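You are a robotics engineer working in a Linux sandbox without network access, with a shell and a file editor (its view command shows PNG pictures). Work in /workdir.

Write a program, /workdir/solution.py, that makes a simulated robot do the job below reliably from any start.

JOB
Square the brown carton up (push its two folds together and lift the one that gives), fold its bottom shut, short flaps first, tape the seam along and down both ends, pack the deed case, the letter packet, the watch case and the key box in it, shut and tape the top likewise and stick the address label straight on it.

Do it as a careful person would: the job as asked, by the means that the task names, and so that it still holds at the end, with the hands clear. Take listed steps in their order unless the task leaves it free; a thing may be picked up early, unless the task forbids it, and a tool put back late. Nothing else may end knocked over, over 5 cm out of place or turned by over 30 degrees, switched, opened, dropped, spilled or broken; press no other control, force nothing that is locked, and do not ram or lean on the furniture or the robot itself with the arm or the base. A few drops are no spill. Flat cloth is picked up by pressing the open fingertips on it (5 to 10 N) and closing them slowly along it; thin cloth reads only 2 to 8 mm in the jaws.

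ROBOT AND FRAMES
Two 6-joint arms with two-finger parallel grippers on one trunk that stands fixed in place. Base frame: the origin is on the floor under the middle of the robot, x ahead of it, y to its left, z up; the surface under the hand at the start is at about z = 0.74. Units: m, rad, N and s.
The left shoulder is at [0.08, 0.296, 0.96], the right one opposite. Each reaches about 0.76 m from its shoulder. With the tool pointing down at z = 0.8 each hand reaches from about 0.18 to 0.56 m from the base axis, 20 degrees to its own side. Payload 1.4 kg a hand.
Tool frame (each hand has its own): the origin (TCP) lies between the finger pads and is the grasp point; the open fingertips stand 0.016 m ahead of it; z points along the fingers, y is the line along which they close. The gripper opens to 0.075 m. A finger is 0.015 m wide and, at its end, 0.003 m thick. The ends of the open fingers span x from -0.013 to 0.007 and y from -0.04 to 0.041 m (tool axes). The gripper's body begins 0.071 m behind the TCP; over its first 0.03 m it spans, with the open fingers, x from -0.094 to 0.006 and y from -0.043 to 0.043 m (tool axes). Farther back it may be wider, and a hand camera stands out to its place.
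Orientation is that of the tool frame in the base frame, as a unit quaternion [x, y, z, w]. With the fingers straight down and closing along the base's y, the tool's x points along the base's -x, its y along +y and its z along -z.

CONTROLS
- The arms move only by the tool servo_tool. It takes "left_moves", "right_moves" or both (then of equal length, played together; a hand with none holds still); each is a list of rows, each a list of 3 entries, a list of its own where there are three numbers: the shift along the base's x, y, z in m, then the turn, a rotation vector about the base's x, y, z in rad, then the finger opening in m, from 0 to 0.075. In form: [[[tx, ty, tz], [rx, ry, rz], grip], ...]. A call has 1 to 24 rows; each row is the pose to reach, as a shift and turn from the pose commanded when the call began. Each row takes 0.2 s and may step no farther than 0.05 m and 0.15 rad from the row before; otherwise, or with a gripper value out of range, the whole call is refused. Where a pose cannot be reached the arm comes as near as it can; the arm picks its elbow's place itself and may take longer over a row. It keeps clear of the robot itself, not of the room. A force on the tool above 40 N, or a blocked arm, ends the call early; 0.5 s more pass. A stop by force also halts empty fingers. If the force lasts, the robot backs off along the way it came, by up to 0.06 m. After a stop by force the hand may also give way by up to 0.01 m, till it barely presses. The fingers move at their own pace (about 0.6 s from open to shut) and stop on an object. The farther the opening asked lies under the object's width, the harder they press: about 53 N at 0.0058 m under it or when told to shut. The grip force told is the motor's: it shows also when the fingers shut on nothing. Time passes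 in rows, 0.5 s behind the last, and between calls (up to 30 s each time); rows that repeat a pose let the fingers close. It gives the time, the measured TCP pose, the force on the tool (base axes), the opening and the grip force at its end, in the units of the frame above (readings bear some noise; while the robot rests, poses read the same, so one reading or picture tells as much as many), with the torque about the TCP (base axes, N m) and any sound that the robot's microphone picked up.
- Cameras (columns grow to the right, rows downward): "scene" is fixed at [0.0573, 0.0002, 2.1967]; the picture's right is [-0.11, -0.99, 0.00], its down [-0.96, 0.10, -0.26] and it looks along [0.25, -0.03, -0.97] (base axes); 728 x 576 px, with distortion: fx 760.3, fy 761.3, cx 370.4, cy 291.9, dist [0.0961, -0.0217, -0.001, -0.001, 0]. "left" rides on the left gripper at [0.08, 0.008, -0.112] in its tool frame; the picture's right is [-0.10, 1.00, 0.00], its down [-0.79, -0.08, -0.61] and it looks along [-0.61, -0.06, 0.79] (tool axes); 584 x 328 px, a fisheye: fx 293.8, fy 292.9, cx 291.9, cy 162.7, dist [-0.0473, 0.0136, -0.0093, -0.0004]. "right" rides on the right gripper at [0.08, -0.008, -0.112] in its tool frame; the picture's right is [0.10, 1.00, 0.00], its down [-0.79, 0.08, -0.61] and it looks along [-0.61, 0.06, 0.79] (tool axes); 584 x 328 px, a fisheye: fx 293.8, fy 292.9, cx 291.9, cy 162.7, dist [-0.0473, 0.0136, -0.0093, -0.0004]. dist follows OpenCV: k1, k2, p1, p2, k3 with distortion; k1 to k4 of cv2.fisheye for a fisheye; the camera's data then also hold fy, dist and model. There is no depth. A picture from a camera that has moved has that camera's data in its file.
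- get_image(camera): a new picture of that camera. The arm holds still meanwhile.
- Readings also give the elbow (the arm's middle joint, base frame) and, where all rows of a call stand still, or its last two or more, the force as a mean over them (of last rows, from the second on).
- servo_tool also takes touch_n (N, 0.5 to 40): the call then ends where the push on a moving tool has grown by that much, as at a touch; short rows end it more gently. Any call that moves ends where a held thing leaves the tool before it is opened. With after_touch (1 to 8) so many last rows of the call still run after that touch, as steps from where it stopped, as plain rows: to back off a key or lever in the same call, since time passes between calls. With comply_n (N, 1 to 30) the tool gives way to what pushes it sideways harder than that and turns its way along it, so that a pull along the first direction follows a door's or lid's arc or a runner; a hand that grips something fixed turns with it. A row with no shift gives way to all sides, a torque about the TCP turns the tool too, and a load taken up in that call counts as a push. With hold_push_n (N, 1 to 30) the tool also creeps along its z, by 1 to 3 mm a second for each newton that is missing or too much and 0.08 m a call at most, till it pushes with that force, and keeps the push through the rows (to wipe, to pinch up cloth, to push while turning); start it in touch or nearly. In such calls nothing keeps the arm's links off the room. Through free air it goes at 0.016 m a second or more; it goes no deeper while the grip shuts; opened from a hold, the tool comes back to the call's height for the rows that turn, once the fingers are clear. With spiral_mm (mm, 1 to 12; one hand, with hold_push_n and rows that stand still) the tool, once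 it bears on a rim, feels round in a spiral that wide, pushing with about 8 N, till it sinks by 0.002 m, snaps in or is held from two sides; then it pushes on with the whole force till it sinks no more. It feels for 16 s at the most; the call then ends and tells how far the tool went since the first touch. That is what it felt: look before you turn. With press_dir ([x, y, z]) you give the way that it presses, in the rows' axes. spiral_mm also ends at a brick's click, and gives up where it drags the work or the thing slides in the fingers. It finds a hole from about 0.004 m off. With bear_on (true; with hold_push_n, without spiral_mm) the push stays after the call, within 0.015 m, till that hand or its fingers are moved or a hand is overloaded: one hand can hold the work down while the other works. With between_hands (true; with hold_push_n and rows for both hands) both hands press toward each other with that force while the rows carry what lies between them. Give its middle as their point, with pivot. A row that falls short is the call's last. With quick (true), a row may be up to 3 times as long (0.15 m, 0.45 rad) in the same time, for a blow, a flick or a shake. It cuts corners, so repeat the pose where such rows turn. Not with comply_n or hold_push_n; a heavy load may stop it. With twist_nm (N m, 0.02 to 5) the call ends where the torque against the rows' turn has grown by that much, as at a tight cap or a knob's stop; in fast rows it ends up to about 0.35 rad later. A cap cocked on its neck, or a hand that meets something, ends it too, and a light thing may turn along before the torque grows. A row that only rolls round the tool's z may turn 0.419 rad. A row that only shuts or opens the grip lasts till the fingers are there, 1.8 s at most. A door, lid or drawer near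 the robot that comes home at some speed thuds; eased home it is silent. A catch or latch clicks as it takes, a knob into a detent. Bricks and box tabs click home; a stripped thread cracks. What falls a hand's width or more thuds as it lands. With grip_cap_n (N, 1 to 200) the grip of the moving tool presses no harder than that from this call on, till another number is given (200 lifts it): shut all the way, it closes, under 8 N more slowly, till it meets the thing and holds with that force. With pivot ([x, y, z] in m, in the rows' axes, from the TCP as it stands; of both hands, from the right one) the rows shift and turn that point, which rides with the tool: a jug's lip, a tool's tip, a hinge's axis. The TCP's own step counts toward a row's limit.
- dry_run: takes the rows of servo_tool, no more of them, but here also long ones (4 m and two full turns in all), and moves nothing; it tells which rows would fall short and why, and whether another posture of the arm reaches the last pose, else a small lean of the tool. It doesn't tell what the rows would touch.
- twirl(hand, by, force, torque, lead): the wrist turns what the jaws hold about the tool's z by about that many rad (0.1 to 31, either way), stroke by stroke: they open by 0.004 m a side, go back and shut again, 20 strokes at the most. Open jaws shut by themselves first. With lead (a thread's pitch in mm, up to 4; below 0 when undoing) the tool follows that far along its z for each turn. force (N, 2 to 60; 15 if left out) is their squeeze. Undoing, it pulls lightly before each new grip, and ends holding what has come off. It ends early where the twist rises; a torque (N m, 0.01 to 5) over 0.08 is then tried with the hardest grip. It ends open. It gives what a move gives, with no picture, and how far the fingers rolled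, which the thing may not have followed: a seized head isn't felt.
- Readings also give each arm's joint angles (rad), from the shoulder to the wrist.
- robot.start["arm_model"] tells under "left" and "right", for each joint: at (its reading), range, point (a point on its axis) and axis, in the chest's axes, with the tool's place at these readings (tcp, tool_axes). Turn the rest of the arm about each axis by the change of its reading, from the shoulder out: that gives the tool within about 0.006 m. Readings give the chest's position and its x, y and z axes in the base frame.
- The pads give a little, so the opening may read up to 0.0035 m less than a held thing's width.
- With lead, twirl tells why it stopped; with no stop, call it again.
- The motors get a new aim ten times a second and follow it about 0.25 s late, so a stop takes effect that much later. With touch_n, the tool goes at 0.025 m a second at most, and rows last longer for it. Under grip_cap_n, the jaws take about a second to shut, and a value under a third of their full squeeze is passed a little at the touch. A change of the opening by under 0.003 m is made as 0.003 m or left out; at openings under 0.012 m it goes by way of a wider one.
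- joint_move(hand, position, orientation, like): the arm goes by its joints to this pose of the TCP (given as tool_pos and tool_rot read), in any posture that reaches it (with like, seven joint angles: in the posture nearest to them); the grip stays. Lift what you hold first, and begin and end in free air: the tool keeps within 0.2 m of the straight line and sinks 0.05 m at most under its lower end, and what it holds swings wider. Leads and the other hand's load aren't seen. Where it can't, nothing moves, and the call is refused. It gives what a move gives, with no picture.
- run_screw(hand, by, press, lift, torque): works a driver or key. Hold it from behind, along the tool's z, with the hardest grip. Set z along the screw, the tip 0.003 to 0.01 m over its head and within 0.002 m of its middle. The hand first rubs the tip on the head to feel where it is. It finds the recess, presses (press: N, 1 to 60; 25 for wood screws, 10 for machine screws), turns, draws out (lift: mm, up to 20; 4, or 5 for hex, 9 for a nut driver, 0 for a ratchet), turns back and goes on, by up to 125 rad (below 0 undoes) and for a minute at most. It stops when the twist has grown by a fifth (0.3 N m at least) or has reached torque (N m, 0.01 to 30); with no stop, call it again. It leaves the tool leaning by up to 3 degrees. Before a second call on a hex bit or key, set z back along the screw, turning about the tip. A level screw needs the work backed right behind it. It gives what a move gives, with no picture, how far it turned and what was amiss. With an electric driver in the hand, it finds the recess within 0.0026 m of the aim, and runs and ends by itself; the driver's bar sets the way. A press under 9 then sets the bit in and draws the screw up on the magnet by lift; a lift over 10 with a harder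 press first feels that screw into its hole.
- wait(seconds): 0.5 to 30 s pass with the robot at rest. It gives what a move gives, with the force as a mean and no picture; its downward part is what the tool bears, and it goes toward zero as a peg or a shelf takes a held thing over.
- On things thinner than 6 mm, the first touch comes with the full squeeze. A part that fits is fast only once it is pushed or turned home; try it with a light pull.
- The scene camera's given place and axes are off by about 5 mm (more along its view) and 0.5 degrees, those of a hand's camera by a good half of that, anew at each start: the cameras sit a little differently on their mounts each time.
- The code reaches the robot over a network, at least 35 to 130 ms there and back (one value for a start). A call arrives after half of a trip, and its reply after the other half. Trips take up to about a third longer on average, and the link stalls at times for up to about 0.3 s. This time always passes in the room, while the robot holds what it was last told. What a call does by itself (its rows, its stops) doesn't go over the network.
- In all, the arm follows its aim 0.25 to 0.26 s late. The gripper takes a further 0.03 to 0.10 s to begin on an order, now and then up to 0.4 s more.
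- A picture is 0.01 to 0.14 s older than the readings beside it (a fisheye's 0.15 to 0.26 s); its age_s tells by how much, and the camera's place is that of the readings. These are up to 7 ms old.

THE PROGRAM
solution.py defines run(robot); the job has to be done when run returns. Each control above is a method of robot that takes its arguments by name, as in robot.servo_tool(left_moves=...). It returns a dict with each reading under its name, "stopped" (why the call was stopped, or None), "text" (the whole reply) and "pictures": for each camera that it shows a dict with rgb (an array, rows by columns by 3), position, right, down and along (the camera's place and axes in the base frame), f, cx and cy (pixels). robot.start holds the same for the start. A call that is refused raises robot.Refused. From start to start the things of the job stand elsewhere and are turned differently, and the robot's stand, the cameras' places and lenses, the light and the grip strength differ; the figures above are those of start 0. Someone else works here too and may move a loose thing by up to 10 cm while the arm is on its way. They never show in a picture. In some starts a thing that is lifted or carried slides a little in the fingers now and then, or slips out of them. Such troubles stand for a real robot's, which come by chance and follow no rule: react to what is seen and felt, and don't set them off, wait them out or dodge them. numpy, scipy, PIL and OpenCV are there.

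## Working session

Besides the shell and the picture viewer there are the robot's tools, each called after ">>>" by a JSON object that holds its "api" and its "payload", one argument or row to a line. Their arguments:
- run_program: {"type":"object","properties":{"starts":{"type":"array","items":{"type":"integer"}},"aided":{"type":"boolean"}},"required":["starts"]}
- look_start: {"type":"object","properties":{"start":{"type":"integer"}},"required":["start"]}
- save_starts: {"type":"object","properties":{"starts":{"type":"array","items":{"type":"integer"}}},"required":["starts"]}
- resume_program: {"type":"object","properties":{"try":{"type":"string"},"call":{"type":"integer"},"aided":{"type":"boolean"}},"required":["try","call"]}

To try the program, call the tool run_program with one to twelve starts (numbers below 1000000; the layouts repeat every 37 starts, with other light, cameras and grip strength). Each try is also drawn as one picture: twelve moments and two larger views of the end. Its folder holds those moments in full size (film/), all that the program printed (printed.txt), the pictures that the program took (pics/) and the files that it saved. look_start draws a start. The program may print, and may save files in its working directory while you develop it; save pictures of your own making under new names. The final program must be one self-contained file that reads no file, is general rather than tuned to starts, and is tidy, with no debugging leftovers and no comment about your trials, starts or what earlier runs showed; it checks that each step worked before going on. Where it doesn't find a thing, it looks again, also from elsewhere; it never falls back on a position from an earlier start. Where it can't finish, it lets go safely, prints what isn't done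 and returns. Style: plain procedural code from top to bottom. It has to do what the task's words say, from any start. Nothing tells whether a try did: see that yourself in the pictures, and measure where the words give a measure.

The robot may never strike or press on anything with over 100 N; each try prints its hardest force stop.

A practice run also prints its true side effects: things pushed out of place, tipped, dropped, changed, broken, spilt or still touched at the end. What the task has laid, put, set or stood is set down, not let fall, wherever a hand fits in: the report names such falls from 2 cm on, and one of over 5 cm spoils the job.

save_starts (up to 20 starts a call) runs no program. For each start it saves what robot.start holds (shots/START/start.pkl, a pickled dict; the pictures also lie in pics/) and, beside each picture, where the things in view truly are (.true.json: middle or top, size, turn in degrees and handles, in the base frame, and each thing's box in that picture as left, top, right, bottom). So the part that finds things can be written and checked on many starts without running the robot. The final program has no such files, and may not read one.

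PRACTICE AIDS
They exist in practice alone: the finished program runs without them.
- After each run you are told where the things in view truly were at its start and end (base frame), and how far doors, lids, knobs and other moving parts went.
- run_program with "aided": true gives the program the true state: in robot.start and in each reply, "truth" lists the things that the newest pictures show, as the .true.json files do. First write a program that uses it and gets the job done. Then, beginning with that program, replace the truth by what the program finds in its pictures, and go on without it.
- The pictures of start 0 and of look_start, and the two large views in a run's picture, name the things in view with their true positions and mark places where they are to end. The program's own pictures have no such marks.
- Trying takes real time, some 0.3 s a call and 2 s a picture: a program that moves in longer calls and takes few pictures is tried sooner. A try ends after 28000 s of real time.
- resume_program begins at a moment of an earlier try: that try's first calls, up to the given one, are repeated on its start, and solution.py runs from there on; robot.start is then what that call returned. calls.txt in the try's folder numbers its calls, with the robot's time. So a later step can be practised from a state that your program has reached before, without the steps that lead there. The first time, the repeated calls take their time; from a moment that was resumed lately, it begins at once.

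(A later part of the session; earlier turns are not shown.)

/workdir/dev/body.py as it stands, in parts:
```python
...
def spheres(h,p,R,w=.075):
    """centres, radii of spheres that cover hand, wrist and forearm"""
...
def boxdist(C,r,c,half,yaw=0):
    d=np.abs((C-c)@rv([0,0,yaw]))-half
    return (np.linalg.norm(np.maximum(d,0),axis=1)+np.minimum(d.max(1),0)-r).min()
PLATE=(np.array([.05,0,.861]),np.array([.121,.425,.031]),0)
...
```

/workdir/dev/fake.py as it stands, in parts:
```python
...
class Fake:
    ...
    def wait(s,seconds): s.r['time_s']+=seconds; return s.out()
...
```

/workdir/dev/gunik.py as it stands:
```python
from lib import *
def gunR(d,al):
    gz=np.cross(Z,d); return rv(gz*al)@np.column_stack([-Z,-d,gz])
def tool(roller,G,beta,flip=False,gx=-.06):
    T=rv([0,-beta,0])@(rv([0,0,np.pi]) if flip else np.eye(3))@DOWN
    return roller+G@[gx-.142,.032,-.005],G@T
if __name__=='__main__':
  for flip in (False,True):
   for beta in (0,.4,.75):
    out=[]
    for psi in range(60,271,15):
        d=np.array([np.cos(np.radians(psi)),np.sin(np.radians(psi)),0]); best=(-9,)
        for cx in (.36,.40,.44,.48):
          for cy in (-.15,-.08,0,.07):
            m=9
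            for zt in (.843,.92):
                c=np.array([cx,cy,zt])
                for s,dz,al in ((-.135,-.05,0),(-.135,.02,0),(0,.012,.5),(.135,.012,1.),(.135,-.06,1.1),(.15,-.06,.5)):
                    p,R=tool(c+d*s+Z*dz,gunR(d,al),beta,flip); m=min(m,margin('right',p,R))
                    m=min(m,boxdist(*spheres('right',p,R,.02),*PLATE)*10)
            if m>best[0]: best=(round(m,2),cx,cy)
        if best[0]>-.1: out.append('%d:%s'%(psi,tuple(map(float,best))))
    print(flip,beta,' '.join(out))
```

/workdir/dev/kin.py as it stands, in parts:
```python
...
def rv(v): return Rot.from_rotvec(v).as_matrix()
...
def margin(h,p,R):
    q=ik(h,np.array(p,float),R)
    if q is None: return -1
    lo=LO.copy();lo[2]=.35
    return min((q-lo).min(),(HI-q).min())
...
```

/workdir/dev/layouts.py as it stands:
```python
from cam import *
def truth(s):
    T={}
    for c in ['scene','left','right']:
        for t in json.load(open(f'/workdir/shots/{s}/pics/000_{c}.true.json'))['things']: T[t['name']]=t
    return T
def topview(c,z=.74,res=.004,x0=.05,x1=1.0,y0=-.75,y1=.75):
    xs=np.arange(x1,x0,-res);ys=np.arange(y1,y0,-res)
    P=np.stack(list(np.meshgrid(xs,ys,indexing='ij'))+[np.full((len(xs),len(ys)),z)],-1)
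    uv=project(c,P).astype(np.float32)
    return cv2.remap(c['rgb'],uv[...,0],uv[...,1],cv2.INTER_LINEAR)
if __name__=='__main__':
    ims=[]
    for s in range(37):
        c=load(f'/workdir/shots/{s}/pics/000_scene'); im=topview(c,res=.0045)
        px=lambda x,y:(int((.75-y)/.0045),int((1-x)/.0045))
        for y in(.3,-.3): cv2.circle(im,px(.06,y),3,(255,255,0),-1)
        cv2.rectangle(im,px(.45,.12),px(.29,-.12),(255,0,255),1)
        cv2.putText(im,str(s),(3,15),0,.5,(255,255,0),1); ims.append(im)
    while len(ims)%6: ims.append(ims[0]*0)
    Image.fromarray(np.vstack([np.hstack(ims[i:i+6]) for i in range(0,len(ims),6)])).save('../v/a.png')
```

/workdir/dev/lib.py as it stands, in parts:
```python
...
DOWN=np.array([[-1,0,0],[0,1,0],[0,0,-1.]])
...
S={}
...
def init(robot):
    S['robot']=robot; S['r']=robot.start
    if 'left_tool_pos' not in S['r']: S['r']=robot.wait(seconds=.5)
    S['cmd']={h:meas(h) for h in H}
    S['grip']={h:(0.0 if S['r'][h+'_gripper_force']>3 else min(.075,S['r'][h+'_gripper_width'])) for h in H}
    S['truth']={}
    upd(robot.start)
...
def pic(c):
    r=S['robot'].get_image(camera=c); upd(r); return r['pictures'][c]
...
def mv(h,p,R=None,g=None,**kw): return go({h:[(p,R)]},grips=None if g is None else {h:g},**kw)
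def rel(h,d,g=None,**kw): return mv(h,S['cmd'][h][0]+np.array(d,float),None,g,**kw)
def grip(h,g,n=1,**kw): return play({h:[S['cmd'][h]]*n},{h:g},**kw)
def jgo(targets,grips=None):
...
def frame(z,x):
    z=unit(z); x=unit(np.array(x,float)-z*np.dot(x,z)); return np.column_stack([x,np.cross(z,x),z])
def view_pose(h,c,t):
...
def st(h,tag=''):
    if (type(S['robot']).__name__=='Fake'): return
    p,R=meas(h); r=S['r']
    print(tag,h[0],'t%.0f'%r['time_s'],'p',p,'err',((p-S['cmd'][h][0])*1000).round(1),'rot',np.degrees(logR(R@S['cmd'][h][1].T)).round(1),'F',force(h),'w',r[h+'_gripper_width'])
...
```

```bash
cd /workdir/dev; cat > /tmp/a.py <<'E'
import sys; sys.path.insert(0,'/workdir/dev')
from gunik import *
for name,prof in (('upright',((-.135,-.05,0),(-.135,.02,0),(0,.012,0),(.19,.012,0),(.19,-.02,-.5))),('lean',((-.135,-.05,0),(-.135,.02,0),(0,.012,.3),(.135,.012,.8),(.135,-.05,.9)))):
  for flip,beta in ((0,.5),(0,.85),(1,0),(1,.4),(1,.75)):
    out=[]
    for psi in range(0,360,15):
        d=np.array([np.cos(np.radians(psi)),np.sin(np.radians(psi)),0]); best=(-9,)
        for cx in (.32,.36,.40,.44,.48):
          for cy in (-.22,-.15,-.08,0,.07):
            m=9
            for zt in (.843,.92):
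                c=np.array([cx,cy,zt])
                for s,dz,al in prof:
                    p,R=tool(c+d*s+Z*dz,gunR(d,al),beta,flip,-.05); m=min(m,margin('right',p,R))
                    if m<-.1: break
                    m=min(m,boxdist(*spheres('right',p,R,.02),*PLATE)*10)
            if m>best[0]: best=(round(m,2),cx,cy)
        if best[0]>-.1: out.append('%d:%s'%(psi,tuple(map(float,best))))
    print(name,flip,beta,' '.join(out))
E
python /tmp/a.py
```

```text
upright 0 0.5 60:(-0.02, 0.36, -0.15) 75:(-0.05, 0.32, -0.08)
upright 0 0.85 
upright 1 0 45:(0.12, 0.48, -0.22) 60:(0.22, 0.48, -0.15) 75:(0.32, 0.48, -0.08) 90:(0.43, 0.48, 0.0) 105:(0.49, 0.48, 0.07) 120:(0.55, 0.48, 0.07) 135:(0.51, 0.48, 0.07) 150:(0.5, 0.48, 0.07) 165:(0.46, 0.44, 0.07) 180:(0.39, 0.36, 0.07) 195:(0.21, 0.32, 0.07)
upright 1 0.4 60:(0.4, 0.44, -0.22) 75:(0.6, 0.48, -0.22) 90:(0.71, 0.48, -0.15) 105:(0.88, 0.48, -0.08) 120:(0.91, 0.44, 0.0) 135:(0.89, 0.44, 0.0) 150:(0.74, 0.4, 0.0) 165:(0.52, 0.36, 0.0) 180:(0.1, 0.32, 0.0)
upright 1 0.75 75:(0.18, 0.36, -0.22) 90:(0.42, 0.4, -0.22) 105:(0.48, 0.4, -0.22) 120:(0.52, 0.4, -0.08) 135:(0.51, 0.32, 0.0) 150:(0.35, 0.32, 0.0)
lean 0 0.5 
lean 0 0.85 
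lean 1 0 45:(-0.06, 0.4, -0.22) 60:(0.04, 0.44, -0.22) 75:(0.25, 0.48, -0.22) 90:(0.42, 0.48, -0.22) 105:(0.44, 0.48, 0.0) 120:(0.28, 0.44, -0.08) 135:(0.28, 0.48, 0.0) 150:(0.15, 0.48, 0.07) 165:(0.05, 0.44, 0.07)
lean 1 0.4 90:(0.33, 0.48, -0.22) 105:(0.46, 0.48, -0.22) 120:(0.46, 0.48, -0.08) 135:(0.24, 0.48, -0.22) 150:(0.03, 0.32, -0.22) 165:(0.03, 0.32, -0.15) 180:(0.03, 0.32, 0.0)
lean 1 0.75 105:(0.0, 0.44, -0.22) 120:(0.31, 0.4, -0.22) 135:(0.31, 0.4, -0.08) 150:(0.26, 0.32, -0.08)
```

```bash
cd /workdir; cat >> dev/lib.py <<'E'
def rz(a): return rv([0,0,np.radians(a)])
def gun_truth(cam='scene'):
    pic(cam); t=S['truth']['red tape gun']; print('gun',t['centre'],t['yaw'],t['tilt'],t['handles'])
    return np.array(t['centre']),rz(t['yaw'])
def look(h,c,t):
    m,p,R=view_pose(h,c,t); jgo({h:(p,R)})
E
cat > solution.py <<'E'
import sys; sys.path.insert(0,'/workdir/dev')
from lib import *
from gunik import gunR
def run(robot):
    init(robot); S['touch']=['red tape gun']
    h='right'
    g0,G0=gun_truth()
    off=np.array([-.05,-.017,-.005])
    look('left',[.33,.0,.9],[.45,-.35,.82])
    p=g0+G0@off
    mv(h,p+[0,0,.1],G0@DOWN,g=.06); pic(h); mv(h,p,step=.02); pic(h); grip(h,0); st(h,'grasp'); pic(h)
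    rel(h,[0,0,.08],step=.02); S['r']=robot.wait(seconds=1); st(h,'lifted'); print(S['r']['right_mean force'],S['r']['right_ft_torque']); pic(h); pic('left'); gun_truth()
    look('left',[.36,.22,.92],[.42,-.1,.8])
    G1=rz(-55); p1=np.array([.37,-.05,.776])
    mv(h,p1+[0,0,.07],G1@DOWN); pic(h); mv(h,p1,step=.015); st(h,'down'); pic('left'); grip(h,.06); rel(h,[0,0,.09])
    g1,G1=gun_truth()
    if type(robot).__name__=='Fake': G1=rz(-55); g1=p1-G1@off
    T=rv([0,-.0,0])@rz(180)@DOWN
    p=g1+G1@off
    jgo({h:(p+[0,0,.09],G1@T)}); pic(h); mv(h,p,step=.02); grip(h,0); st(h,'grasp2'); pic(h)
    rel(h,[0,0,.1],step=.02); pic(h); pic('left'); gun_truth()
    look('left',[.33,.17,.88],[.45,-.12,.8])
    d=rz(105)@X
    def P(roller,al): G=gunR(d,al); return np.array(roller)+G@(off-[.142,-.049,0]),G@T
    mv(h,[.40,-.12,1.02],None); jgo({h:P([.45,-.2,.82],0)}); st(h,'upright'); pic(h); pic('left'); gun_truth()
E
python dev/fake.py 35
```

```text
gun [0.454, -0.398, 0.769] 5.0 0 [[0.362, -0.423, 0.769]]
[0, 0, 0] [0.0, -0.02, 0.03]
gun [0.454, -0.398, 0.769] 5.0 0 [[0.362, -0.423, 0.769]]
   WARN {('right', 'other arm'): (-0.001, 0, 5)}
   WARN {('right', 'other arm'): (-0.001, 1, 3)}
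gun [0.454, -0.398, 0.769] 5.0 0 [[0.362, -0.423, 0.769]]
   WARN {('right', 'other arm'): (-0.016, 21, 22)}
   WARN {('right', 'other arm'): (-0.016, 2, 5)}
   WARN {('right', 'other arm'): (-0.008, 0, 1)}
   WARN {('right', 'other arm'): (-0.016, 1, 5)}
gun [0.454, -0.398, 0.769] 5.0 0 [[0.362, -0.423, 0.769]]
   WARN {('left', 'other arm'): (-0.024, 0, 3)}
   WARN {('right', 'ik'): (-0.051, 4, 5)}
gun [0.454, -0.398, 0.769] 5.0 0 [[0.362, -0.423, 0.769]]
time 33.400000000000006
```

```bash
cd /workdir; python - <<'E'
s=open('solution.py').read()
s=s.replace("look('left',[.33,.0,.9],[.45,-.35,.82])","look('left',[.36,.12,.9],[.45,-.35,.82])").replace("look('left',[.36,.22,.92],[.42,-.1,.8])","look('left',[.38,.3,.97],[.42,-.1,.8])")
s=s.replace("    look('left',[.33,.17,.88],[.45,-.12,.8])\n","").replace("mv(h,[.40,-.12,1.02],None); jgo({h:P([.45,-.2,.82],0)});","mv(h,[.37,-.12,.96],None); jgo({h:P([.45,-.2,.82],0)}); look('left',[.33,.08,.88],[.45,-.16,.82]);")
open('solution.py','w').write(s)
E
python dev/fake.py 35 | grep WARN
```

```text
(no output)
```

>>> {"api": "run_program", "payload": {
  "starts": [35],
  "aided": true
}}

```text
start 35: the program ran to its end; ended at 35 s after 36 calls; force stops 1, the hardest at 40 N; side effects: none; picture: runs/016_start35/film.png
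truly, at the start (base frame, m): deed case middle [0.458, -0.566, 0.758], turned 143.0 degrees; brown carton inside top [0.38, -0.01, 0.823], turned -90.0 degrees; letter packet middle [0.309, 0.277, 0.752], turned -116.0 degrees; watch case middle [0.428, 0.403, 0.756], turned -21.0 degrees; key box middle [0.417, 0.224, 0.753], turned -23.0 degrees; address label middle [0.54, 0.23, 0.815], turned -90.0 degrees; brown carton left bottom flap middle [0.338, 0.03, 0.748], turned to 0.0 degrees (shut 90.0, open 0.0); red tape gun middle [0.454, -0.398, 0.769], turned 5.0 degrees; brown carton front bottom flap middle [0.334, -0.01, 0.742], turned to 0.0 degrees (shut 90.0, open 0.0); brown carton left wall middle [0.425, 0.03, 0.748], turned to 2.0 degrees (shut 90.0, open 0.0); brown carton right bottom flap middle [0.338, -0.21, 0.745], turned to -0.0 degrees (shut 90.0, open 0.0); brown carton left top flap middle [0.512, 0.03, 0.748], turned to 0.0 degrees (shut 90.0, open 0.0); label feeder middle [0.566, 0.23, 0.777], turned -90.0 degrees; brown carton back bottom flap middle [0.334, -0.17, 0.751], turned to 0.0 degrees (shut 90.0, open 0.0); brown carton front top flap middle [0.516, -0.01, 0.742], turned to 0.0 degrees (shut 90.0, open 0.0); brown carton back wall middle [0.425, -0.17, 0.751], turned to 178.0 degrees (shut 90.0, open 0.0)
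truly, at the end (base frame, m): deed case middle [0.458, -0.566, 0.758], turned 143.0 degrees; brown carton inside top [0.381, -0.01, 0.823], turned -90.0 degrees; letter packet middle [0.309, 0.277, 0.752], turned -116.0 degrees; watch case middle [0.428, 0.403, 0.756], turned -21.0 degrees; key box middle [0.417, 0.224, 0.753], turned -23.0 degrees; address label middle [0.54, 0.23, 0.815], turned -90.0 degrees; brown carton front bottom flap middle [0.334, -0.01, 0.742], turned to 0.0 degrees (shut 90.0, open 0.0); brown carton left wall middle [0.425, 0.03, 0.748], turned to 2.0 degrees (shut 90.0, open 0.0); red tape gun middle [0.42, -0.103, 0.782], turned -56.0 degrees; brown carton left bottom flap middle [0.338, 0.03, 0.748], turned to 0.1 degrees (shut 90.0, open 0.0); brown carton front top flap middle [0.516, -0.01, 0.742], turned to 0.0 degrees (shut 90.0, open 0.0); brown carton left top flap middle [0.513, 0.03, 0.748], turned to 0.1 degrees (shut 90.0, open 0.0); brown carton back wall middle [0.425, -0.17, 0.751], turned to 178.0 degrees (shut 90.0, open 0.0); brown carton back bottom flap middle [0.334, -0.17, 0.751], turned to 0.0 degrees (shut 90.0, open 0.0); brown carton back top flap middle [0.516, -0.17, 0.751], turned to 0.1 degrees (shut 90.0, open 0.0); label feeder middle [0.566, 0.23, 0.777], turned -90.0 degrees
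truly, parts that move: brown carton left bottom flap turns from 90 (shut) to 0 (open) degrees: 0 at the start, 0 to 0.1 on the way, 0.1 at the end; brown carton front bottom flap turns from 90 (shut) to 0 (open) degrees: 0 at the start, 0 to 0 on the way, 0 at the end; brown carton left wall turns from 90 (shut) to 0 (open) degrees: 2 at the start, 2 to 2 on the way, 2 at the end; brown carton right bottom flap turns from 90 (shut) to 0 (open) degrees: -0 at the start, -0 to -0 on the way, -0 at the end; brown carton left top flap turns from 90 (shut) to 0 (open) degrees: 0 at the start, 0 to 0.1 on the way, 0.1 at the end; brown carton back bottom flap turns from 90 (shut) to 0 (open) degrees: 0 at the start, 0 to 0 on the way, 0 at the end; brown carton front top flap turns from 90 (shut) to 0 (open) degrees: 0 at the start, 0 to 0 on the way, 0 at the end; brown carton back wall turns from 90 (shut) to 0 (open) degrees: 178 at the start, 178 to 178 on the way, 178 at the end
gun [0.454, -0.398, 0.769] 5.0 0 [[0.362, -0.423, 0.769]]
grasp r t7 p [ 0.4014 -0.419   0.7693] err [-4.3  0.3  5.3] rot [-0.2  1.1 -0.3] F [-3.2  1.3 10. ] w 0.022
lifted r t10 p [ 0.4028 -0.4204  0.8429] err [-2.9 -1.1 -1.1] rot [-0.4  0.8 -0.1] F [-0.2  0.3 -4.5] w 0.0217
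[0.5, -0.13, -4.65] [-0.1, 0.36, -0.02]
gun [0.464, -0.388, 0.839] 6.0 1 [[0.372, -0.415, 0.84]]
down r t16 p [ 0.3656 -0.0481  0.7861] err [-4.4  1.9 10.1] rot [0.8 1.  0.2] F [-2.8 -2.7 19.7] w 0.0217
   STOP stopped in row 1 (right hand): the force on the tool passed its limit at 40 N (the readings are from after the stop); the commanded pose is now the me
gun [0.424, -0.106, 0.782] -56.0 0 [[0.357, -0.039, 0.782]]
grasp2 r t26 p [ 0.3852 -0.072   0.7794] err [3.3 2.1 2.4] rot [ 0.2 -0.1  0.1] F [ 0.  -0.3  4.2] w 0.022
   STOP stopped in row 5 (right hand): the held thing left the tool; the commanded pose is now the measured one
gun [0.42, -0.103, 0.782] -56.0 0 [[0.354, -0.035, 0.782]]
upright r t35 p [ 0.4618 -0.2283  1.0101] err [-1.3  1.3 -1.9] rot [-0.4  0.1  0.2] F [0.1 1.1 0.3] w 0.0
gun [0.42, -0.103, 0.782] -56.0 0 [[0.354, -0.035, 0.782]]
```

```bash
cd /workdir; python dev/sheet.py last left,right 3 1
```

```text
/workdir/runs/016_start35 13 (1752, 1640)
```

View /workdir/v/a.png

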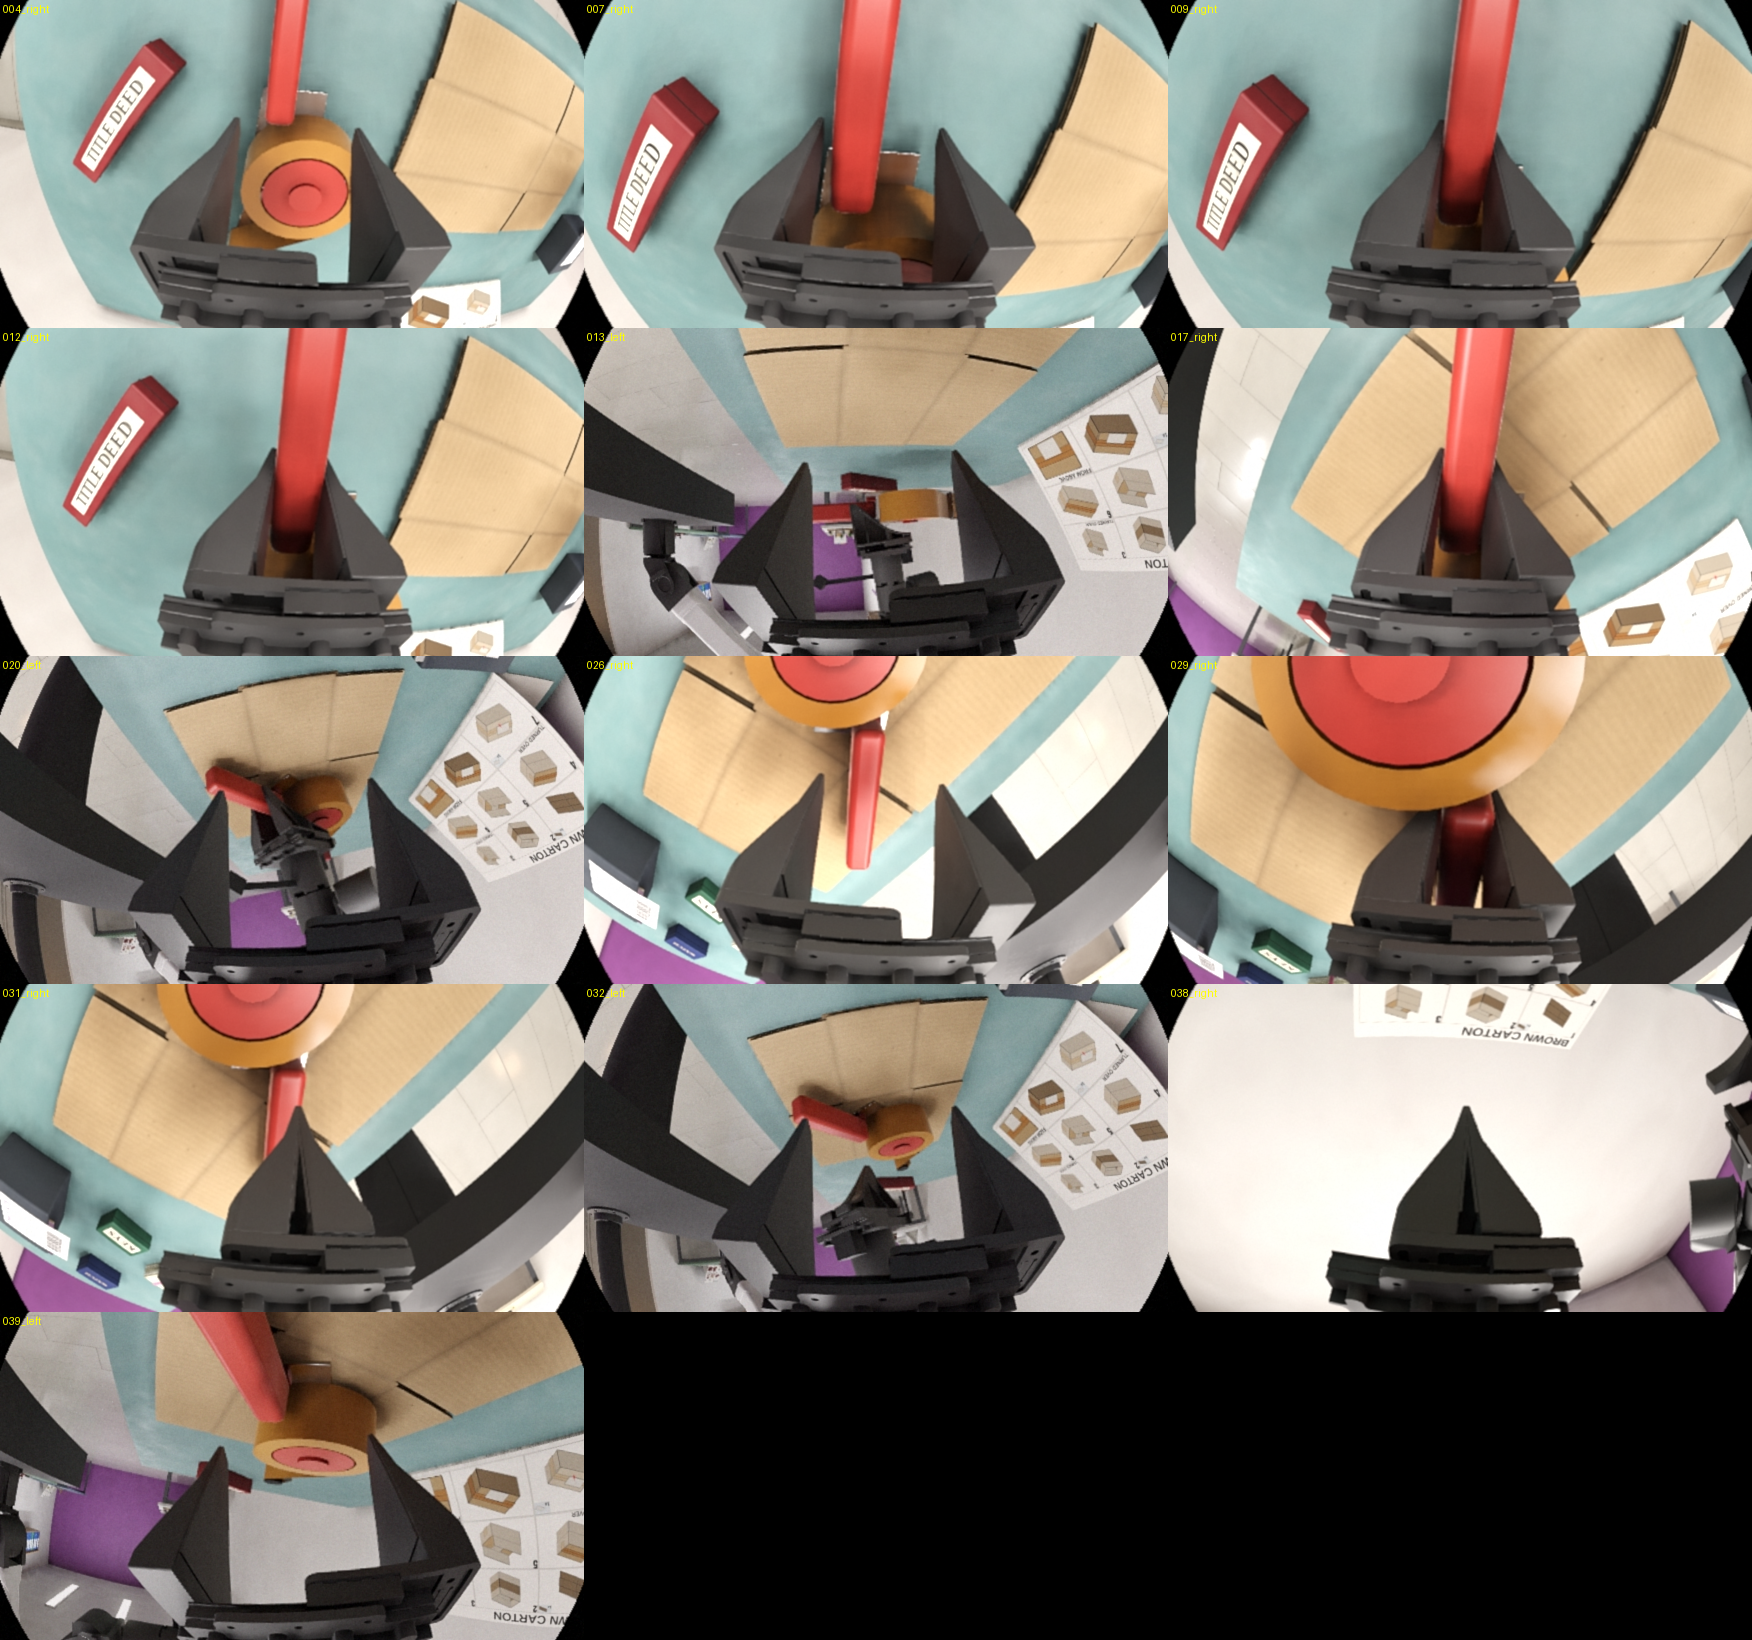

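```bash
cd /workdir; sed -n 18,28p runs/016_start35/calls.txt; cat > solution.py <<'E'
import sys; sys.path.insert(0,'/workdir/dev')
from lib import *
from gunik import gunR
def run(robot):
    init(robot); S['touch']=['red tape gun']
    h='right'; S['grip'][h]=.05
    first=True
    for gx,beta,dz in ((-.04,0,-.008),(-.034,0,-.008),(-.036,.25,-.008),(-.036,.45,-.006),(-.036,.55,-.004)):
        g1,G1=gun_truth()
        if type(robot).__name__=='Fake': G1=rz(-55); g1=np.array([.424,-.106,.782])
        T=rv([0,-beta,0])@rz(180)@DOWN
        p=g1+G1@[gx,-.015,dz]; R=G1@T
        if first: look('left',[.56,.12,.86],[.38,-.06,.8]); jgo({h:(p-R[:,2]*.08,R)})
        first=False
        mv(h,p-R[:,2]*.05,R); mv(h,p,step=.015); st(h,'at'); grip(h,0); pic('left')
        rel(h,[0,0,.035],step=.008); S['r']=robot.wait(seconds=1); st(h,'lift %s %s'%(gx,beta)); print(S['r']['right_gripper_force'],S['r']['right_ft_torque']); pic(h); pic('left'); gun_truth()
        rel(h,[0,0,-.033],step=.008); grip(h,.05); mv(h,p-R[:,2]*.05,R)
E
python dev/fake.py 35 .38,.3,.97 .365,-.05,.87 | grep WARN
```

```text
18 16.4 s get_image
19 17.3 s servo_tool
20 18.4 s servo_tool
21 18.5 s get_image
22 23.6 s servo_tool
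23 23.6 s get_image
24 25.2 s servo_tool
25 26.2 s servo_tool
26 26.3 s get_image
27 27.6 s servo_tool
28 27.7 s get_image
   WARN {('right', 'other arm'): (-0.007, 3, 4)}
   WARN {('right', 'other arm'): (-0.007, 0, 1)}
   WARN {('right', 'other arm'): (-0.006, 0, 5)}
   WARN {('right', 'other arm'): (-0.007, 4, 5)}
   WARN {('right', 'other arm'): (-0.007, 0, 1)}
   WARN {('right', 'other arm'): (-0.005, 3, 4)}
   WARN {('right', 'other arm'): (-0.005, 0, 1)}
   WARN {('right', 'other arm'): (-0.005, 0, 5)}
   WARN {('right', 'other arm'): (-0.005, 4, 5)}
   WARN {('right', 'other arm'): (-0.005, 0, 1)}
   WARN {('right', 'other arm'): (-0.031, 3, 4)}
   WARN {('right', 'other arm'): (-0.031, 0, 1)}
   WARN {('right', 'other arm'): (-0.027, 0, 5)}
   WARN {('right', 'other arm'): (-0.03, 4, 5)}
   WARN {('right', 'other arm'): (-0.03, 0, 1)}
   WARN {('right', 'other arm'): (-0.014, 0, 2)}
   WARN {('right', 'other arm'): (-0.017, 3, 4)}
   WARN {('right', 'other arm'): (-0.017, 0, 1)}
   WARN {('right', 'other arm'): (-0.019, 0, 5)}
   WARN {('right', 'other arm'): (-0.019, 2, 5)}
   WARN {('right', 'other arm'): (-0.018, 0, 1)}
   WARN {('right', 'other arm'): (-0.007, 0, 2)}
   WARN {('right', 'other arm'): (-0.001, 3, 4)}
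   WARN {('right', 'other arm'): (-0.001, 0, 1)}
   WARN {('right', 'other arm'): (-0.007, 2, 5)}
   WARN {('right', 'other arm'): (-0.007, 0, 5)}
   WARN {('right', 'other arm'): (-0.002, 0, 1)}
```

```bash
cd /workdir; sed -i "s/look('left',\[.56,.12,.86\],\[.38,-.06,.8\])/look('left',[.58,.22,.88],[.42,0,.78])/" solution.py; python dev/fake.py 35 .38,.3,.97 .365,-.05,.87 | grep WARN | head -5
```

```text
(no output)
```

>>> {"api": "resume_program", "payload": {
  "try": "016_start35",
  "call": 23,
  "aided": true
}}

```text
start 35: the program ran to its end; ended at 80 s after 67 calls; force stops 1, the hardest at 40 N; side effects: none; picture: runs/017_start35/film.png
truly, at the start (base frame, m): deed case middle [0.458, -0.566, 0.758], turned 143.0 degrees; brown carton inside top [0.38, -0.01, 0.823], turned -90.0 degrees; letter packet middle [0.309, 0.277, 0.752], turned -116.0 degrees; watch case middle [0.428, 0.403, 0.756], turned -21.0 degrees; key box middle [0.417, 0.224, 0.753], turned -23.0 degrees; address label middle [0.54, 0.23, 0.815], turned -90.0 degrees; brown carton left bottom flap middle [0.338, 0.03, 0.748], turned to 0.0 degrees (shut 90.0, open 0.0); red tape gun middle [0.454, -0.398, 0.769], turned 5.0 degrees; brown carton front bottom flap middle [0.334, -0.01, 0.742], turned to 0.0 degrees (shut 90.0, open 0.0); brown carton left wall middle [0.425, 0.03, 0.748], turned to 2.0 degrees (shut 90.0, open 0.0); brown carton right bottom flap middle [0.338, -0.21, 0.745], turned to -0.0 degrees (shut 90.0, open 0.0); brown carton left top flap middle [0.512, 0.03, 0.748], turned to 0.0 degrees (shut 90.0, open 0.0); label feeder middle [0.566, 0.23, 0.777], turned -90.0 degrees; brown carton back bottom flap middle [0.334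, -0.17, 0.751], turned to 0.0 degrees (shut 90.0, open 0.0); brown carton front top flap middle [0.516, -0.01, 0.742], turned to 0.0 degrees (shut 90.0, open 0.0); brown carton back wall middle [0.425, -0.17, 0.751], turned to 178.0 degrees (shut 90.0, open 0.0)
truly, at the end (base frame, m): brown carton middle [0.425, -0.01, 0.746], turned -90.0 degrees; deed case middle [0.458, -0.566, 0.758], turned 143.0 degrees; brown carton inside top [0.38, -0.013, 0.827], turned -90.0 degrees; letter packet middle [0.309, 0.277, 0.752], turned -116.0 degrees; watch case middle [0.428, 0.403, 0.756], turned -21.0 degrees; key box middle [0.417, 0.224, 0.753], turned -23.0 degrees; address label middle [0.54, 0.23, 0.815], turned -90.0 degrees; red tape gun middle [0.452, -0.129, 0.782], turned -41.0 degrees; brown carton back wall middle [0.425, -0.171, 0.75], turned to 178.0 degrees (shut 90.0, open 0.0); brown carton left top flap middle [0.512, 0.03, 0.753], turned to 0.1 degrees (shut 90.0, open 0.0); brown carton back bottom flap middle [0.334, -0.171, 0.75], turned to 0.0 degrees (shut 90.0, open 0.0); brown carton front bottom flap middle [0.334, -0.011, 0.746], turned to 0.0 degrees (shut 90.0, open 0.0); label feeder middle [0.566, 0.23, 0.777], turned -90.0 degrees; brown carton left wall middle [0.425, 0.029, 0.753], turned to 2.0 degrees (shut 90.0, open 0.0); brown carton front top flap middle [0.516, -0.01, 0.746], turned to 0.0 degrees (shut 90.0, open 0.0); brown carton back top flap middle [0.517, -0.17, 0.75], turned to 0.4 degrees (shut 90.0, open 0.0)
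truly, parts that move: brown carton left bottom flap turns from 90 (shut) to 0 (open) degrees: 0 at the start, 0 to 0.1 on the way, 0.1 at the end; brown carton front bottom flap turns from 90 (shut) to 0 (open) degrees: 0 at the start, 0 to 0 on the way, 0 at the end; brown carton left wall turns from 90 (shut) to 0 (open) degrees: 2 at the start, 2 to 2 on the way, 2 at the end; brown carton right bottom flap turns from 90 (shut) to 0 (open) degrees: -0 at the start, -0 to -0 on the way, 0 at the end; brown carton left top flap turns from 90 (shut) to 0 (open) degrees: 0 at the start, 0 to 0.1 on the way, 0.1 at the end; brown carton back bottom flap turns from 90 (shut) to 0 (open) degrees: 0 at the start, 0 to 0 on the way, 0 at the end; brown carton front top flap turns from 90 (shut) to 0 (open) degrees: 0 at the start, 0 to 0 on the way, 0 at the end; brown carton back wall turns from 90 (shut) to 0 (open) degrees: 178 at the start, 178 to 178 on the way, 178 at the end
gun [0.424, -0.106, 0.782] -56.0 0 [[0.357, -0.039, 0.782]]
at r t29 p [ 0.3888 -0.081   0.7767] err [-0.4  0.2  2.7] rot [ 0.3 -0.4 -0.1] F [-0.9  0.8  6.5] w 0.0496
lift -0.04 0 r t34 p [ 0.3861 -0.0807  0.8054] err [-3.1  0.5 -3.6] rot [0.7 0.6 0.1] F [ 0.4  0.1 -5. ] w 0.0217
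57.2 [0.13, 0.15, -0.02]
gun [0.42, -0.104, 0.787] -55.0 5 [[0.352, -0.038, 0.789]]
gun [0.42, -0.107, 0.782] -55.0 0 [[0.352, -0.041, 0.782]]
at r t40 p [ 0.3871 -0.0865  0.7767] err [-1.1  1.3  2.7] rot [ 0.8 -0.   0.4] F [-2.   1.7  8.1] w 0.0496
lift -0.034 0 r t44 p [ 0.3847 -0.0877  0.8045] err [-3.5  0.1 -4.5] rot [0.5 0.7 0.4] F [-0.1  0.5 -5.7] w 0.022
57.3 [0.11, 0.18, 0.03]
gun [0.42, -0.11, 0.807] -54.0 5 [[0.351, -0.044, 0.81]]
gun [0.422, -0.11, 0.782] -56.0 0 [[0.354, -0.042, 0.782]]
at r t50 p [ 0.3917 -0.0866  0.7763] err [2.3 1.9 2.3] rot [ 0.7 -1.1  0.4] F [-0.2  0.4  4.6] w 0.0499
lift -0.036 0.25 r t54 p [ 0.3855 -0.085   0.8036] err [-3.9  3.5 -5.4] rot [1.3 1.3 0.3] F [-0.4  0.7 -5.4] w 0.022
57.3 [0.1, 0.18, 0.01]
gun [0.427, -0.112, 0.806] -55.0 6 [[0.358, -0.046, 0.812]]
gun [0.427, -0.116, 0.782] -55.0 0 [[0.359, -0.049, 0.782]]
at r t61 p [ 0.3938 -0.094   0.7794] err [-0.3  1.1  3.4] rot [ 0.3 -0.4  0.2] F [-1.1  1.6  2.1] w 0.0499
lift -0.036 0.45 r t65 p [ 0.3906 -0.0923  0.8046] err [-3.5  2.8 -6.4] rot [1.5 1.5 0.3] F [-0.3  0.1 -3.8] w 0.022
56.8 [0.17, 0.17, 0.04]
gun [0.434, -0.119, 0.806] -54.0 6 [[0.365, -0.054, 0.806]]
gun [0.437, -0.12, 0.782] -48.0 0 [[0.361, -0.062, 0.782]]
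at r t72 p [ 0.4004 -0.1014  0.7834] err [-1.4  1.9  5.4] rot [ 0.5 -0.2  0.2] F [-1.5  3.3 11.2] w 0.0499
lift -0.036 0.55 r t76 p [ 0.3966 -0.1013  0.8057] err [-5.2  2.  -7.3] rot [1.2 1.7 0.3] F [-0.4 -0.4 -4.3] w 0.0217
57.2 [0.09, 0.17, -0.02]
gun [0.444, -0.125, 0.804] -46.0 8 [[0.366, -0.07, 0.799]]
```

```bash
cd /workdir; python dev/sheet.py last left,right 3 1 - 0,1,2,4,5,10,11,13,14
```

```text
/workdir/runs/017_start35 9 (1752, 984)
```

View /workdir/v/a.png

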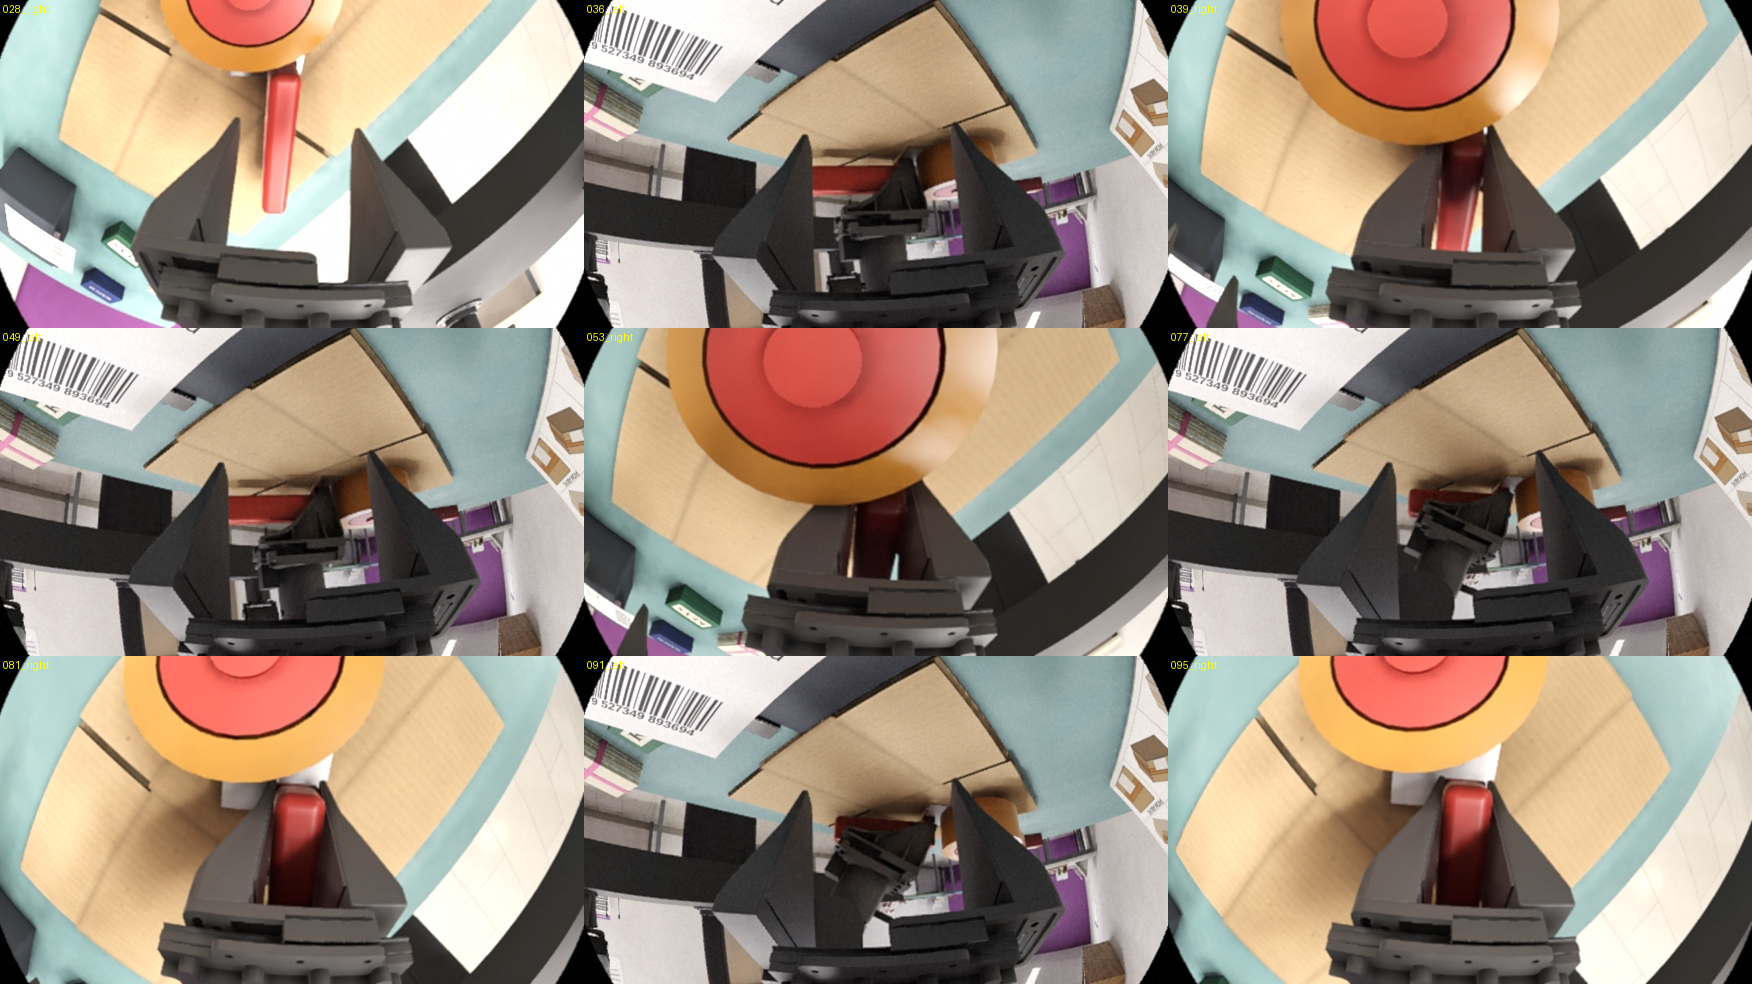

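```bash
cd /workdir; awk '$2>63 && $2<67' runs/017_start35/calls.txt; cat > solution.py <<'E'
import sys; sys.path.insert(0,'/workdir/dev')
from lib import *
from gunik import gunR
def run(robot):
    init(robot); S['touch']=['red tape gun']
    h='right'; beta=.45
    T=rv([0,-beta+.07,0])@rz(180)@DOWN; off=np.array([-.036,-.017,-.002])
    d=rz(105)@X
    def P(roller,al): G=gunR(d,al); return np.array(roller)+G@(off-[.142,-.049,0]),G@T
    rel('left',[-.1,.05,.08])
    rel(h,[0,-.03,.12],step=.02); a=np.array([.46,-.24,0])
    jgo({h:P(a+Z*.82,0)}); st(h,'upright'); print(S['r']['right_ft_torque'])
    look('left',[.29,-.05,.85],[.45,-.2,.79]); pic('left'); gun_truth()
    mv(h,*P(a+Z*.785,0),step=.01); pic('left')
    mv(h,*P(a+Z*.75,0),step=.005,touch_n=6); st(h,'touch'); pic('left')
    rel(h,[0,0,-.004]); st(h,'press'); pic('left')
    for i in range(4):
        rel(h,d*.03,step=.006); st(h,'pull'); print(S['r']['right_ft_torque']); pic('left')
    rel(h,[0,0,.03],step=.006); st(h,'up'); pic('left'); pic('scene')
E
python dev/fake.py 35 .52,.12,.86 .39,-.09,.805 | grep WARN
```

```text
70 63.8 s servo_tool
71 65.4 s wait
72 65.5 s get_image
73 65.5 s get_image
74 65.6 s get_image
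   WARN {('right', 'other arm'): (-0.003, 5, 6)}
   WARN {('right', 'other arm'): (-0.016, 5, 6)}
   WARN {('right', 'other arm'): (-0.011, 5, 6)}
```

```bash
cd /workdir; cat >> dev/lib.py <<'E'
def look2(h,cs,t,others):
    o='left' if h=='right' else 'right'; s=1 if h=='left' else -1
    C0=frame([-.61,-.06*s,.79],[-.1*s,1,0]); O=[spheres(o,*w,.03) for w in others]; C2=np.vstack([a for a,b in O]); r2=np.hstack([b for a,b in O]); best=(-9,)
    for c in cs:
      c=np.array(c,float)
      for u in (-.5,0,.5):
        for v in ((0,.35) if u==0 else (-.1,.25)):
          for r in np.arange(0,6.28,.2):
            R=frame(np.array(t)-c,[.3,.5,.1])@rv([0,0,r])@rv([-v,u,0])@C0.T; p=c-R@[.08,.008*s,-.112]
            m=margin(h,p,R)
            if m<.05: continue
            C,rr=spheres(h,p,R)
            m=min(m,.3,10*((np.linalg.norm(C[:,None]-C2,axis=2)-rr[:,None]-r2).min()-.01),10*boxdist(C,rr,*PLATE),10*((C[:,2]-rr).min()-S.get('floor',.775)))
            if m>best[0]: best=(m,p,R,c)
      if best[0]>.1: break
    print('look',round(best[0],2),best[3]); jgo({h:best[1:3]})
E
python - <<'E'
s=open('solution.py').read()
s=s.replace("look('left',[.29,-.05,.85],[.45,-.2,.79]);","look2('left',[[.28,-.17,.83],[.28,-.12,.83],[.29,-.08,.84],[.3,-.03,.84]],[.445,-.19,.79],[P(a+Z*.76+d*s,0) for s in (0,.06,.12)]);")
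open('solution.py','w').write(s)
E
python dev/fake.py 35 .52,.12,.86 .39,-.09,.805 | grep 'WARN\|look'
```

```text
look 0.11 [ 0.28 -0.12  0.83]
   WARN {('right', 'other arm'): (-0.005, 5, 6)}
   WARN {('right', 'other arm'): (-0.003, 0, 6)}
```

>>> {"api": "resume_program", "payload": {
  "try": "017_start35",
  "call": 71,
  "aided": true
}}

```text
start 35: the program ran to its end; ended at 93 s after 23 calls; force stops 0; side effects: cp gun is still touched; picture: runs/018_start35/film.png
truly, at the start (base frame, m): deed case middle [0.458, -0.566, 0.758], turned 143.0 degrees; brown carton inside top [0.38, -0.01, 0.823], turned -90.0 degrees; letter packet middle [0.309, 0.277, 0.752], turned -116.0 degrees; watch case middle [0.428, 0.403, 0.756], turned -21.0 degrees; key box middle [0.417, 0.224, 0.753], turned -23.0 degrees; address label middle [0.54, 0.23, 0.815], turned -90.0 degrees; brown carton left bottom flap middle [0.338, 0.03, 0.748], turned to 0.0 degrees (shut 90.0, open 0.0); red tape gun middle [0.454, -0.398, 0.769], turned 5.0 degrees; brown carton front bottom flap middle [0.334, -0.01, 0.742], turned to 0.0 degrees (shut 90.0, open 0.0); brown carton left wall middle [0.425, 0.03, 0.748], turned to 2.0 degrees (shut 90.0, open 0.0); brown carton right bottom flap middle [0.338, -0.21, 0.745], turned to -0.0 degrees (shut 90.0, open 0.0); brown carton left top flap middle [0.512, 0.03, 0.748], turned to 0.0 degrees (shut 90.0, open 0.0); label feeder middle [0.566, 0.23, 0.777], turned -90.0 degrees; brown carton back bottom flap middle [0.334, -0.17, 0.751], turned to 0.0 degrees (shut 90.0, open 0.0); brown carton front top flap middle [0.516, -0.01, 0.742], turned to 0.0 degrees (shut 90.0, open 0.0); brown carton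 back wall middle [0.425, -0.17, 0.751], turned to 178.0 degrees (shut 90.0, open 0.0)
truly, at the end (base frame, m): brown carton middle [0.425, -0.01, 0.742], turned -90.0 degrees; deed case middle [0.458, -0.566, 0.758], turned 143.0 degrees; brown carton inside top [0.381, -0.01, 0.823], turned -90.0 degrees; letter packet middle [0.309, 0.277, 0.752], turned -116.0 degrees; watch case middle [0.428, 0.403, 0.756], turned -21.0 degrees; key box middle [0.417, 0.224, 0.753], turned -23.0 degrees; address label middle [0.54, 0.23, 0.815], turned -90.0 degrees; red tape gun middle [0.44, -0.189, 0.915], turned -152.0 degrees; brown carton back wall middle [0.425, -0.17, 0.751], turned to 178.0 degrees (shut 90.0, open 0.0); brown carton back bottom flap middle [0.334, -0.17, 0.751], turned to 0.0 degrees (shut 90.0, open 0.0); brown carton back top flap middle [0.517, -0.17, 0.751], turned to 0.2 degrees (shut 90.0, open 0.0); brown carton front bottom flap middle [0.334, -0.01, 0.742], turned to 0.0 degrees (shut 90.0, open 0.0); brown carton front top flap middle [0.516, -0.01, 0.742], turned to 0.0 degrees (shut 90.0, open 0.0); brown carton left wall middle [0.425, 0.03, 0.748], turned to 2.0 degrees (shut 90.0, open 0.0); brown carton left bottom flap middle [0.338, 0.03, 0.748], turned to 0.1 degrees (shut 90.0, open 0.0); brown carton left top flap middle [0.513, 0.03, 0.748], turned to 0.1 degrees (shut 90.0, open 0.0)
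truly, parts that move: brown carton left bottom flap turns from 90 (shut) to 0 (open) degrees: 0 at the start, 0 to 0.1 on the way, 0.1 at the end; brown carton front bottom flap turns from 90 (shut) to 0 (open) degrees: 0 at the start, 0 to 0 on the way, 0 at the end; brown carton left wall turns from 90 (shut) to 0 (open) degrees: 2 at the start, 2 to 2 on the way, 2 at the end; brown carton right bottom flap turns from 90 (shut) to 0 (open) degrees: -0 at the start, -0 to -0 on the way, -0 at the end; brown carton left top flap turns from 90 (shut) to 0 (open) degrees: 0 at the start, 0 to 0.1 on the way, 0.1 at the end; brown carton back bottom flap turns from 90 (shut) to 0 (open) degrees: 0 at the start, 0 to 0 on the way, 0 at the end; brown carton front top flap turns from 90 (shut) to 0 (open) degrees: 0 at the start, 0 to 0 on the way, 0 at the end; brown carton back wall turns from 90 (shut) to 0 (open) degrees: 178 at the start, 178 to 178 on the way, 178 at the end
upright r t73 p [ 0.465  -0.275   0.9904] err [-5.2 -4.6 -7.6] rot [-0.1  6.1 -0.8] F [ 1.4  0.6 -3.3] w 0.022
[0.08, -0.07, 0.01]
look 0.11 [ 0.28 -0.12  0.83]
gun [0.466, -0.292, 0.938] -177.0 80 [[0.478, -0.274, 1.03]]
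   STOP stopped in row 6 (right hand): the force on the tool changed by as much as was asked; the commanded pose now lies on the row's line, as far along as t
touch r t82 p [ 0.4726 -0.2731  0.9543] err [0. 0. 0.] rot [0. 0. 0.] F [-1.1 -0.8  1.2] w 0.022
press r t83 p [ 0.4761 -0.2726  0.9542] err [3.5 0.5 3.9] rot [-0.  -1.1  0.4] F [-0.3  0.5  1.8] w 0.022
pull r t85 p [ 0.4699 -0.2452  0.9566] err [ 5.1 -1.1  6.3] rot [-0.6 -2.1  0.3] F [ 0.1 -0.5  3.7] w 0.022
[0.09, 0.13, 0.04]
pull r t87 p [ 0.4641 -0.2162  0.9578] err [ 7.  -1.1  7.5] rot [-0.6 -2.2  0.3] F [-0.7 -0.7  3.7] w 0.022
[0.09, 0.11, 0.05]
pull r t88 p [ 0.4562 -0.1875  0.9591] err [ 6.9 -1.3  8.8] rot [-0.3 -2.7  0.3] F [ 0.4 -1.5  3.8] w 0.022
[0.06, 0.08, 0.04]
pull r t90 p [ 0.449  -0.1625  0.9601] err [ 7.5 -5.3  9.8] rot [-1.1 -3.1 -0.9] F [-0.9 -2.3  4. ] w 0.022
[0.05, 0.02, 0.07]
up r t92 p [ 0.4363 -0.1618  0.9664] err [ -5.2  -4.6 -13.9] rot [-2.4  2.5  0.5] F [ 0.5 -0.5 -4.6] w 0.022
```

```bash
cd /workdir; python dev/sheet.py last left 3 1 - -9:
```

```text
/workdir/runs/018_start35 9 (1752, 984)
```

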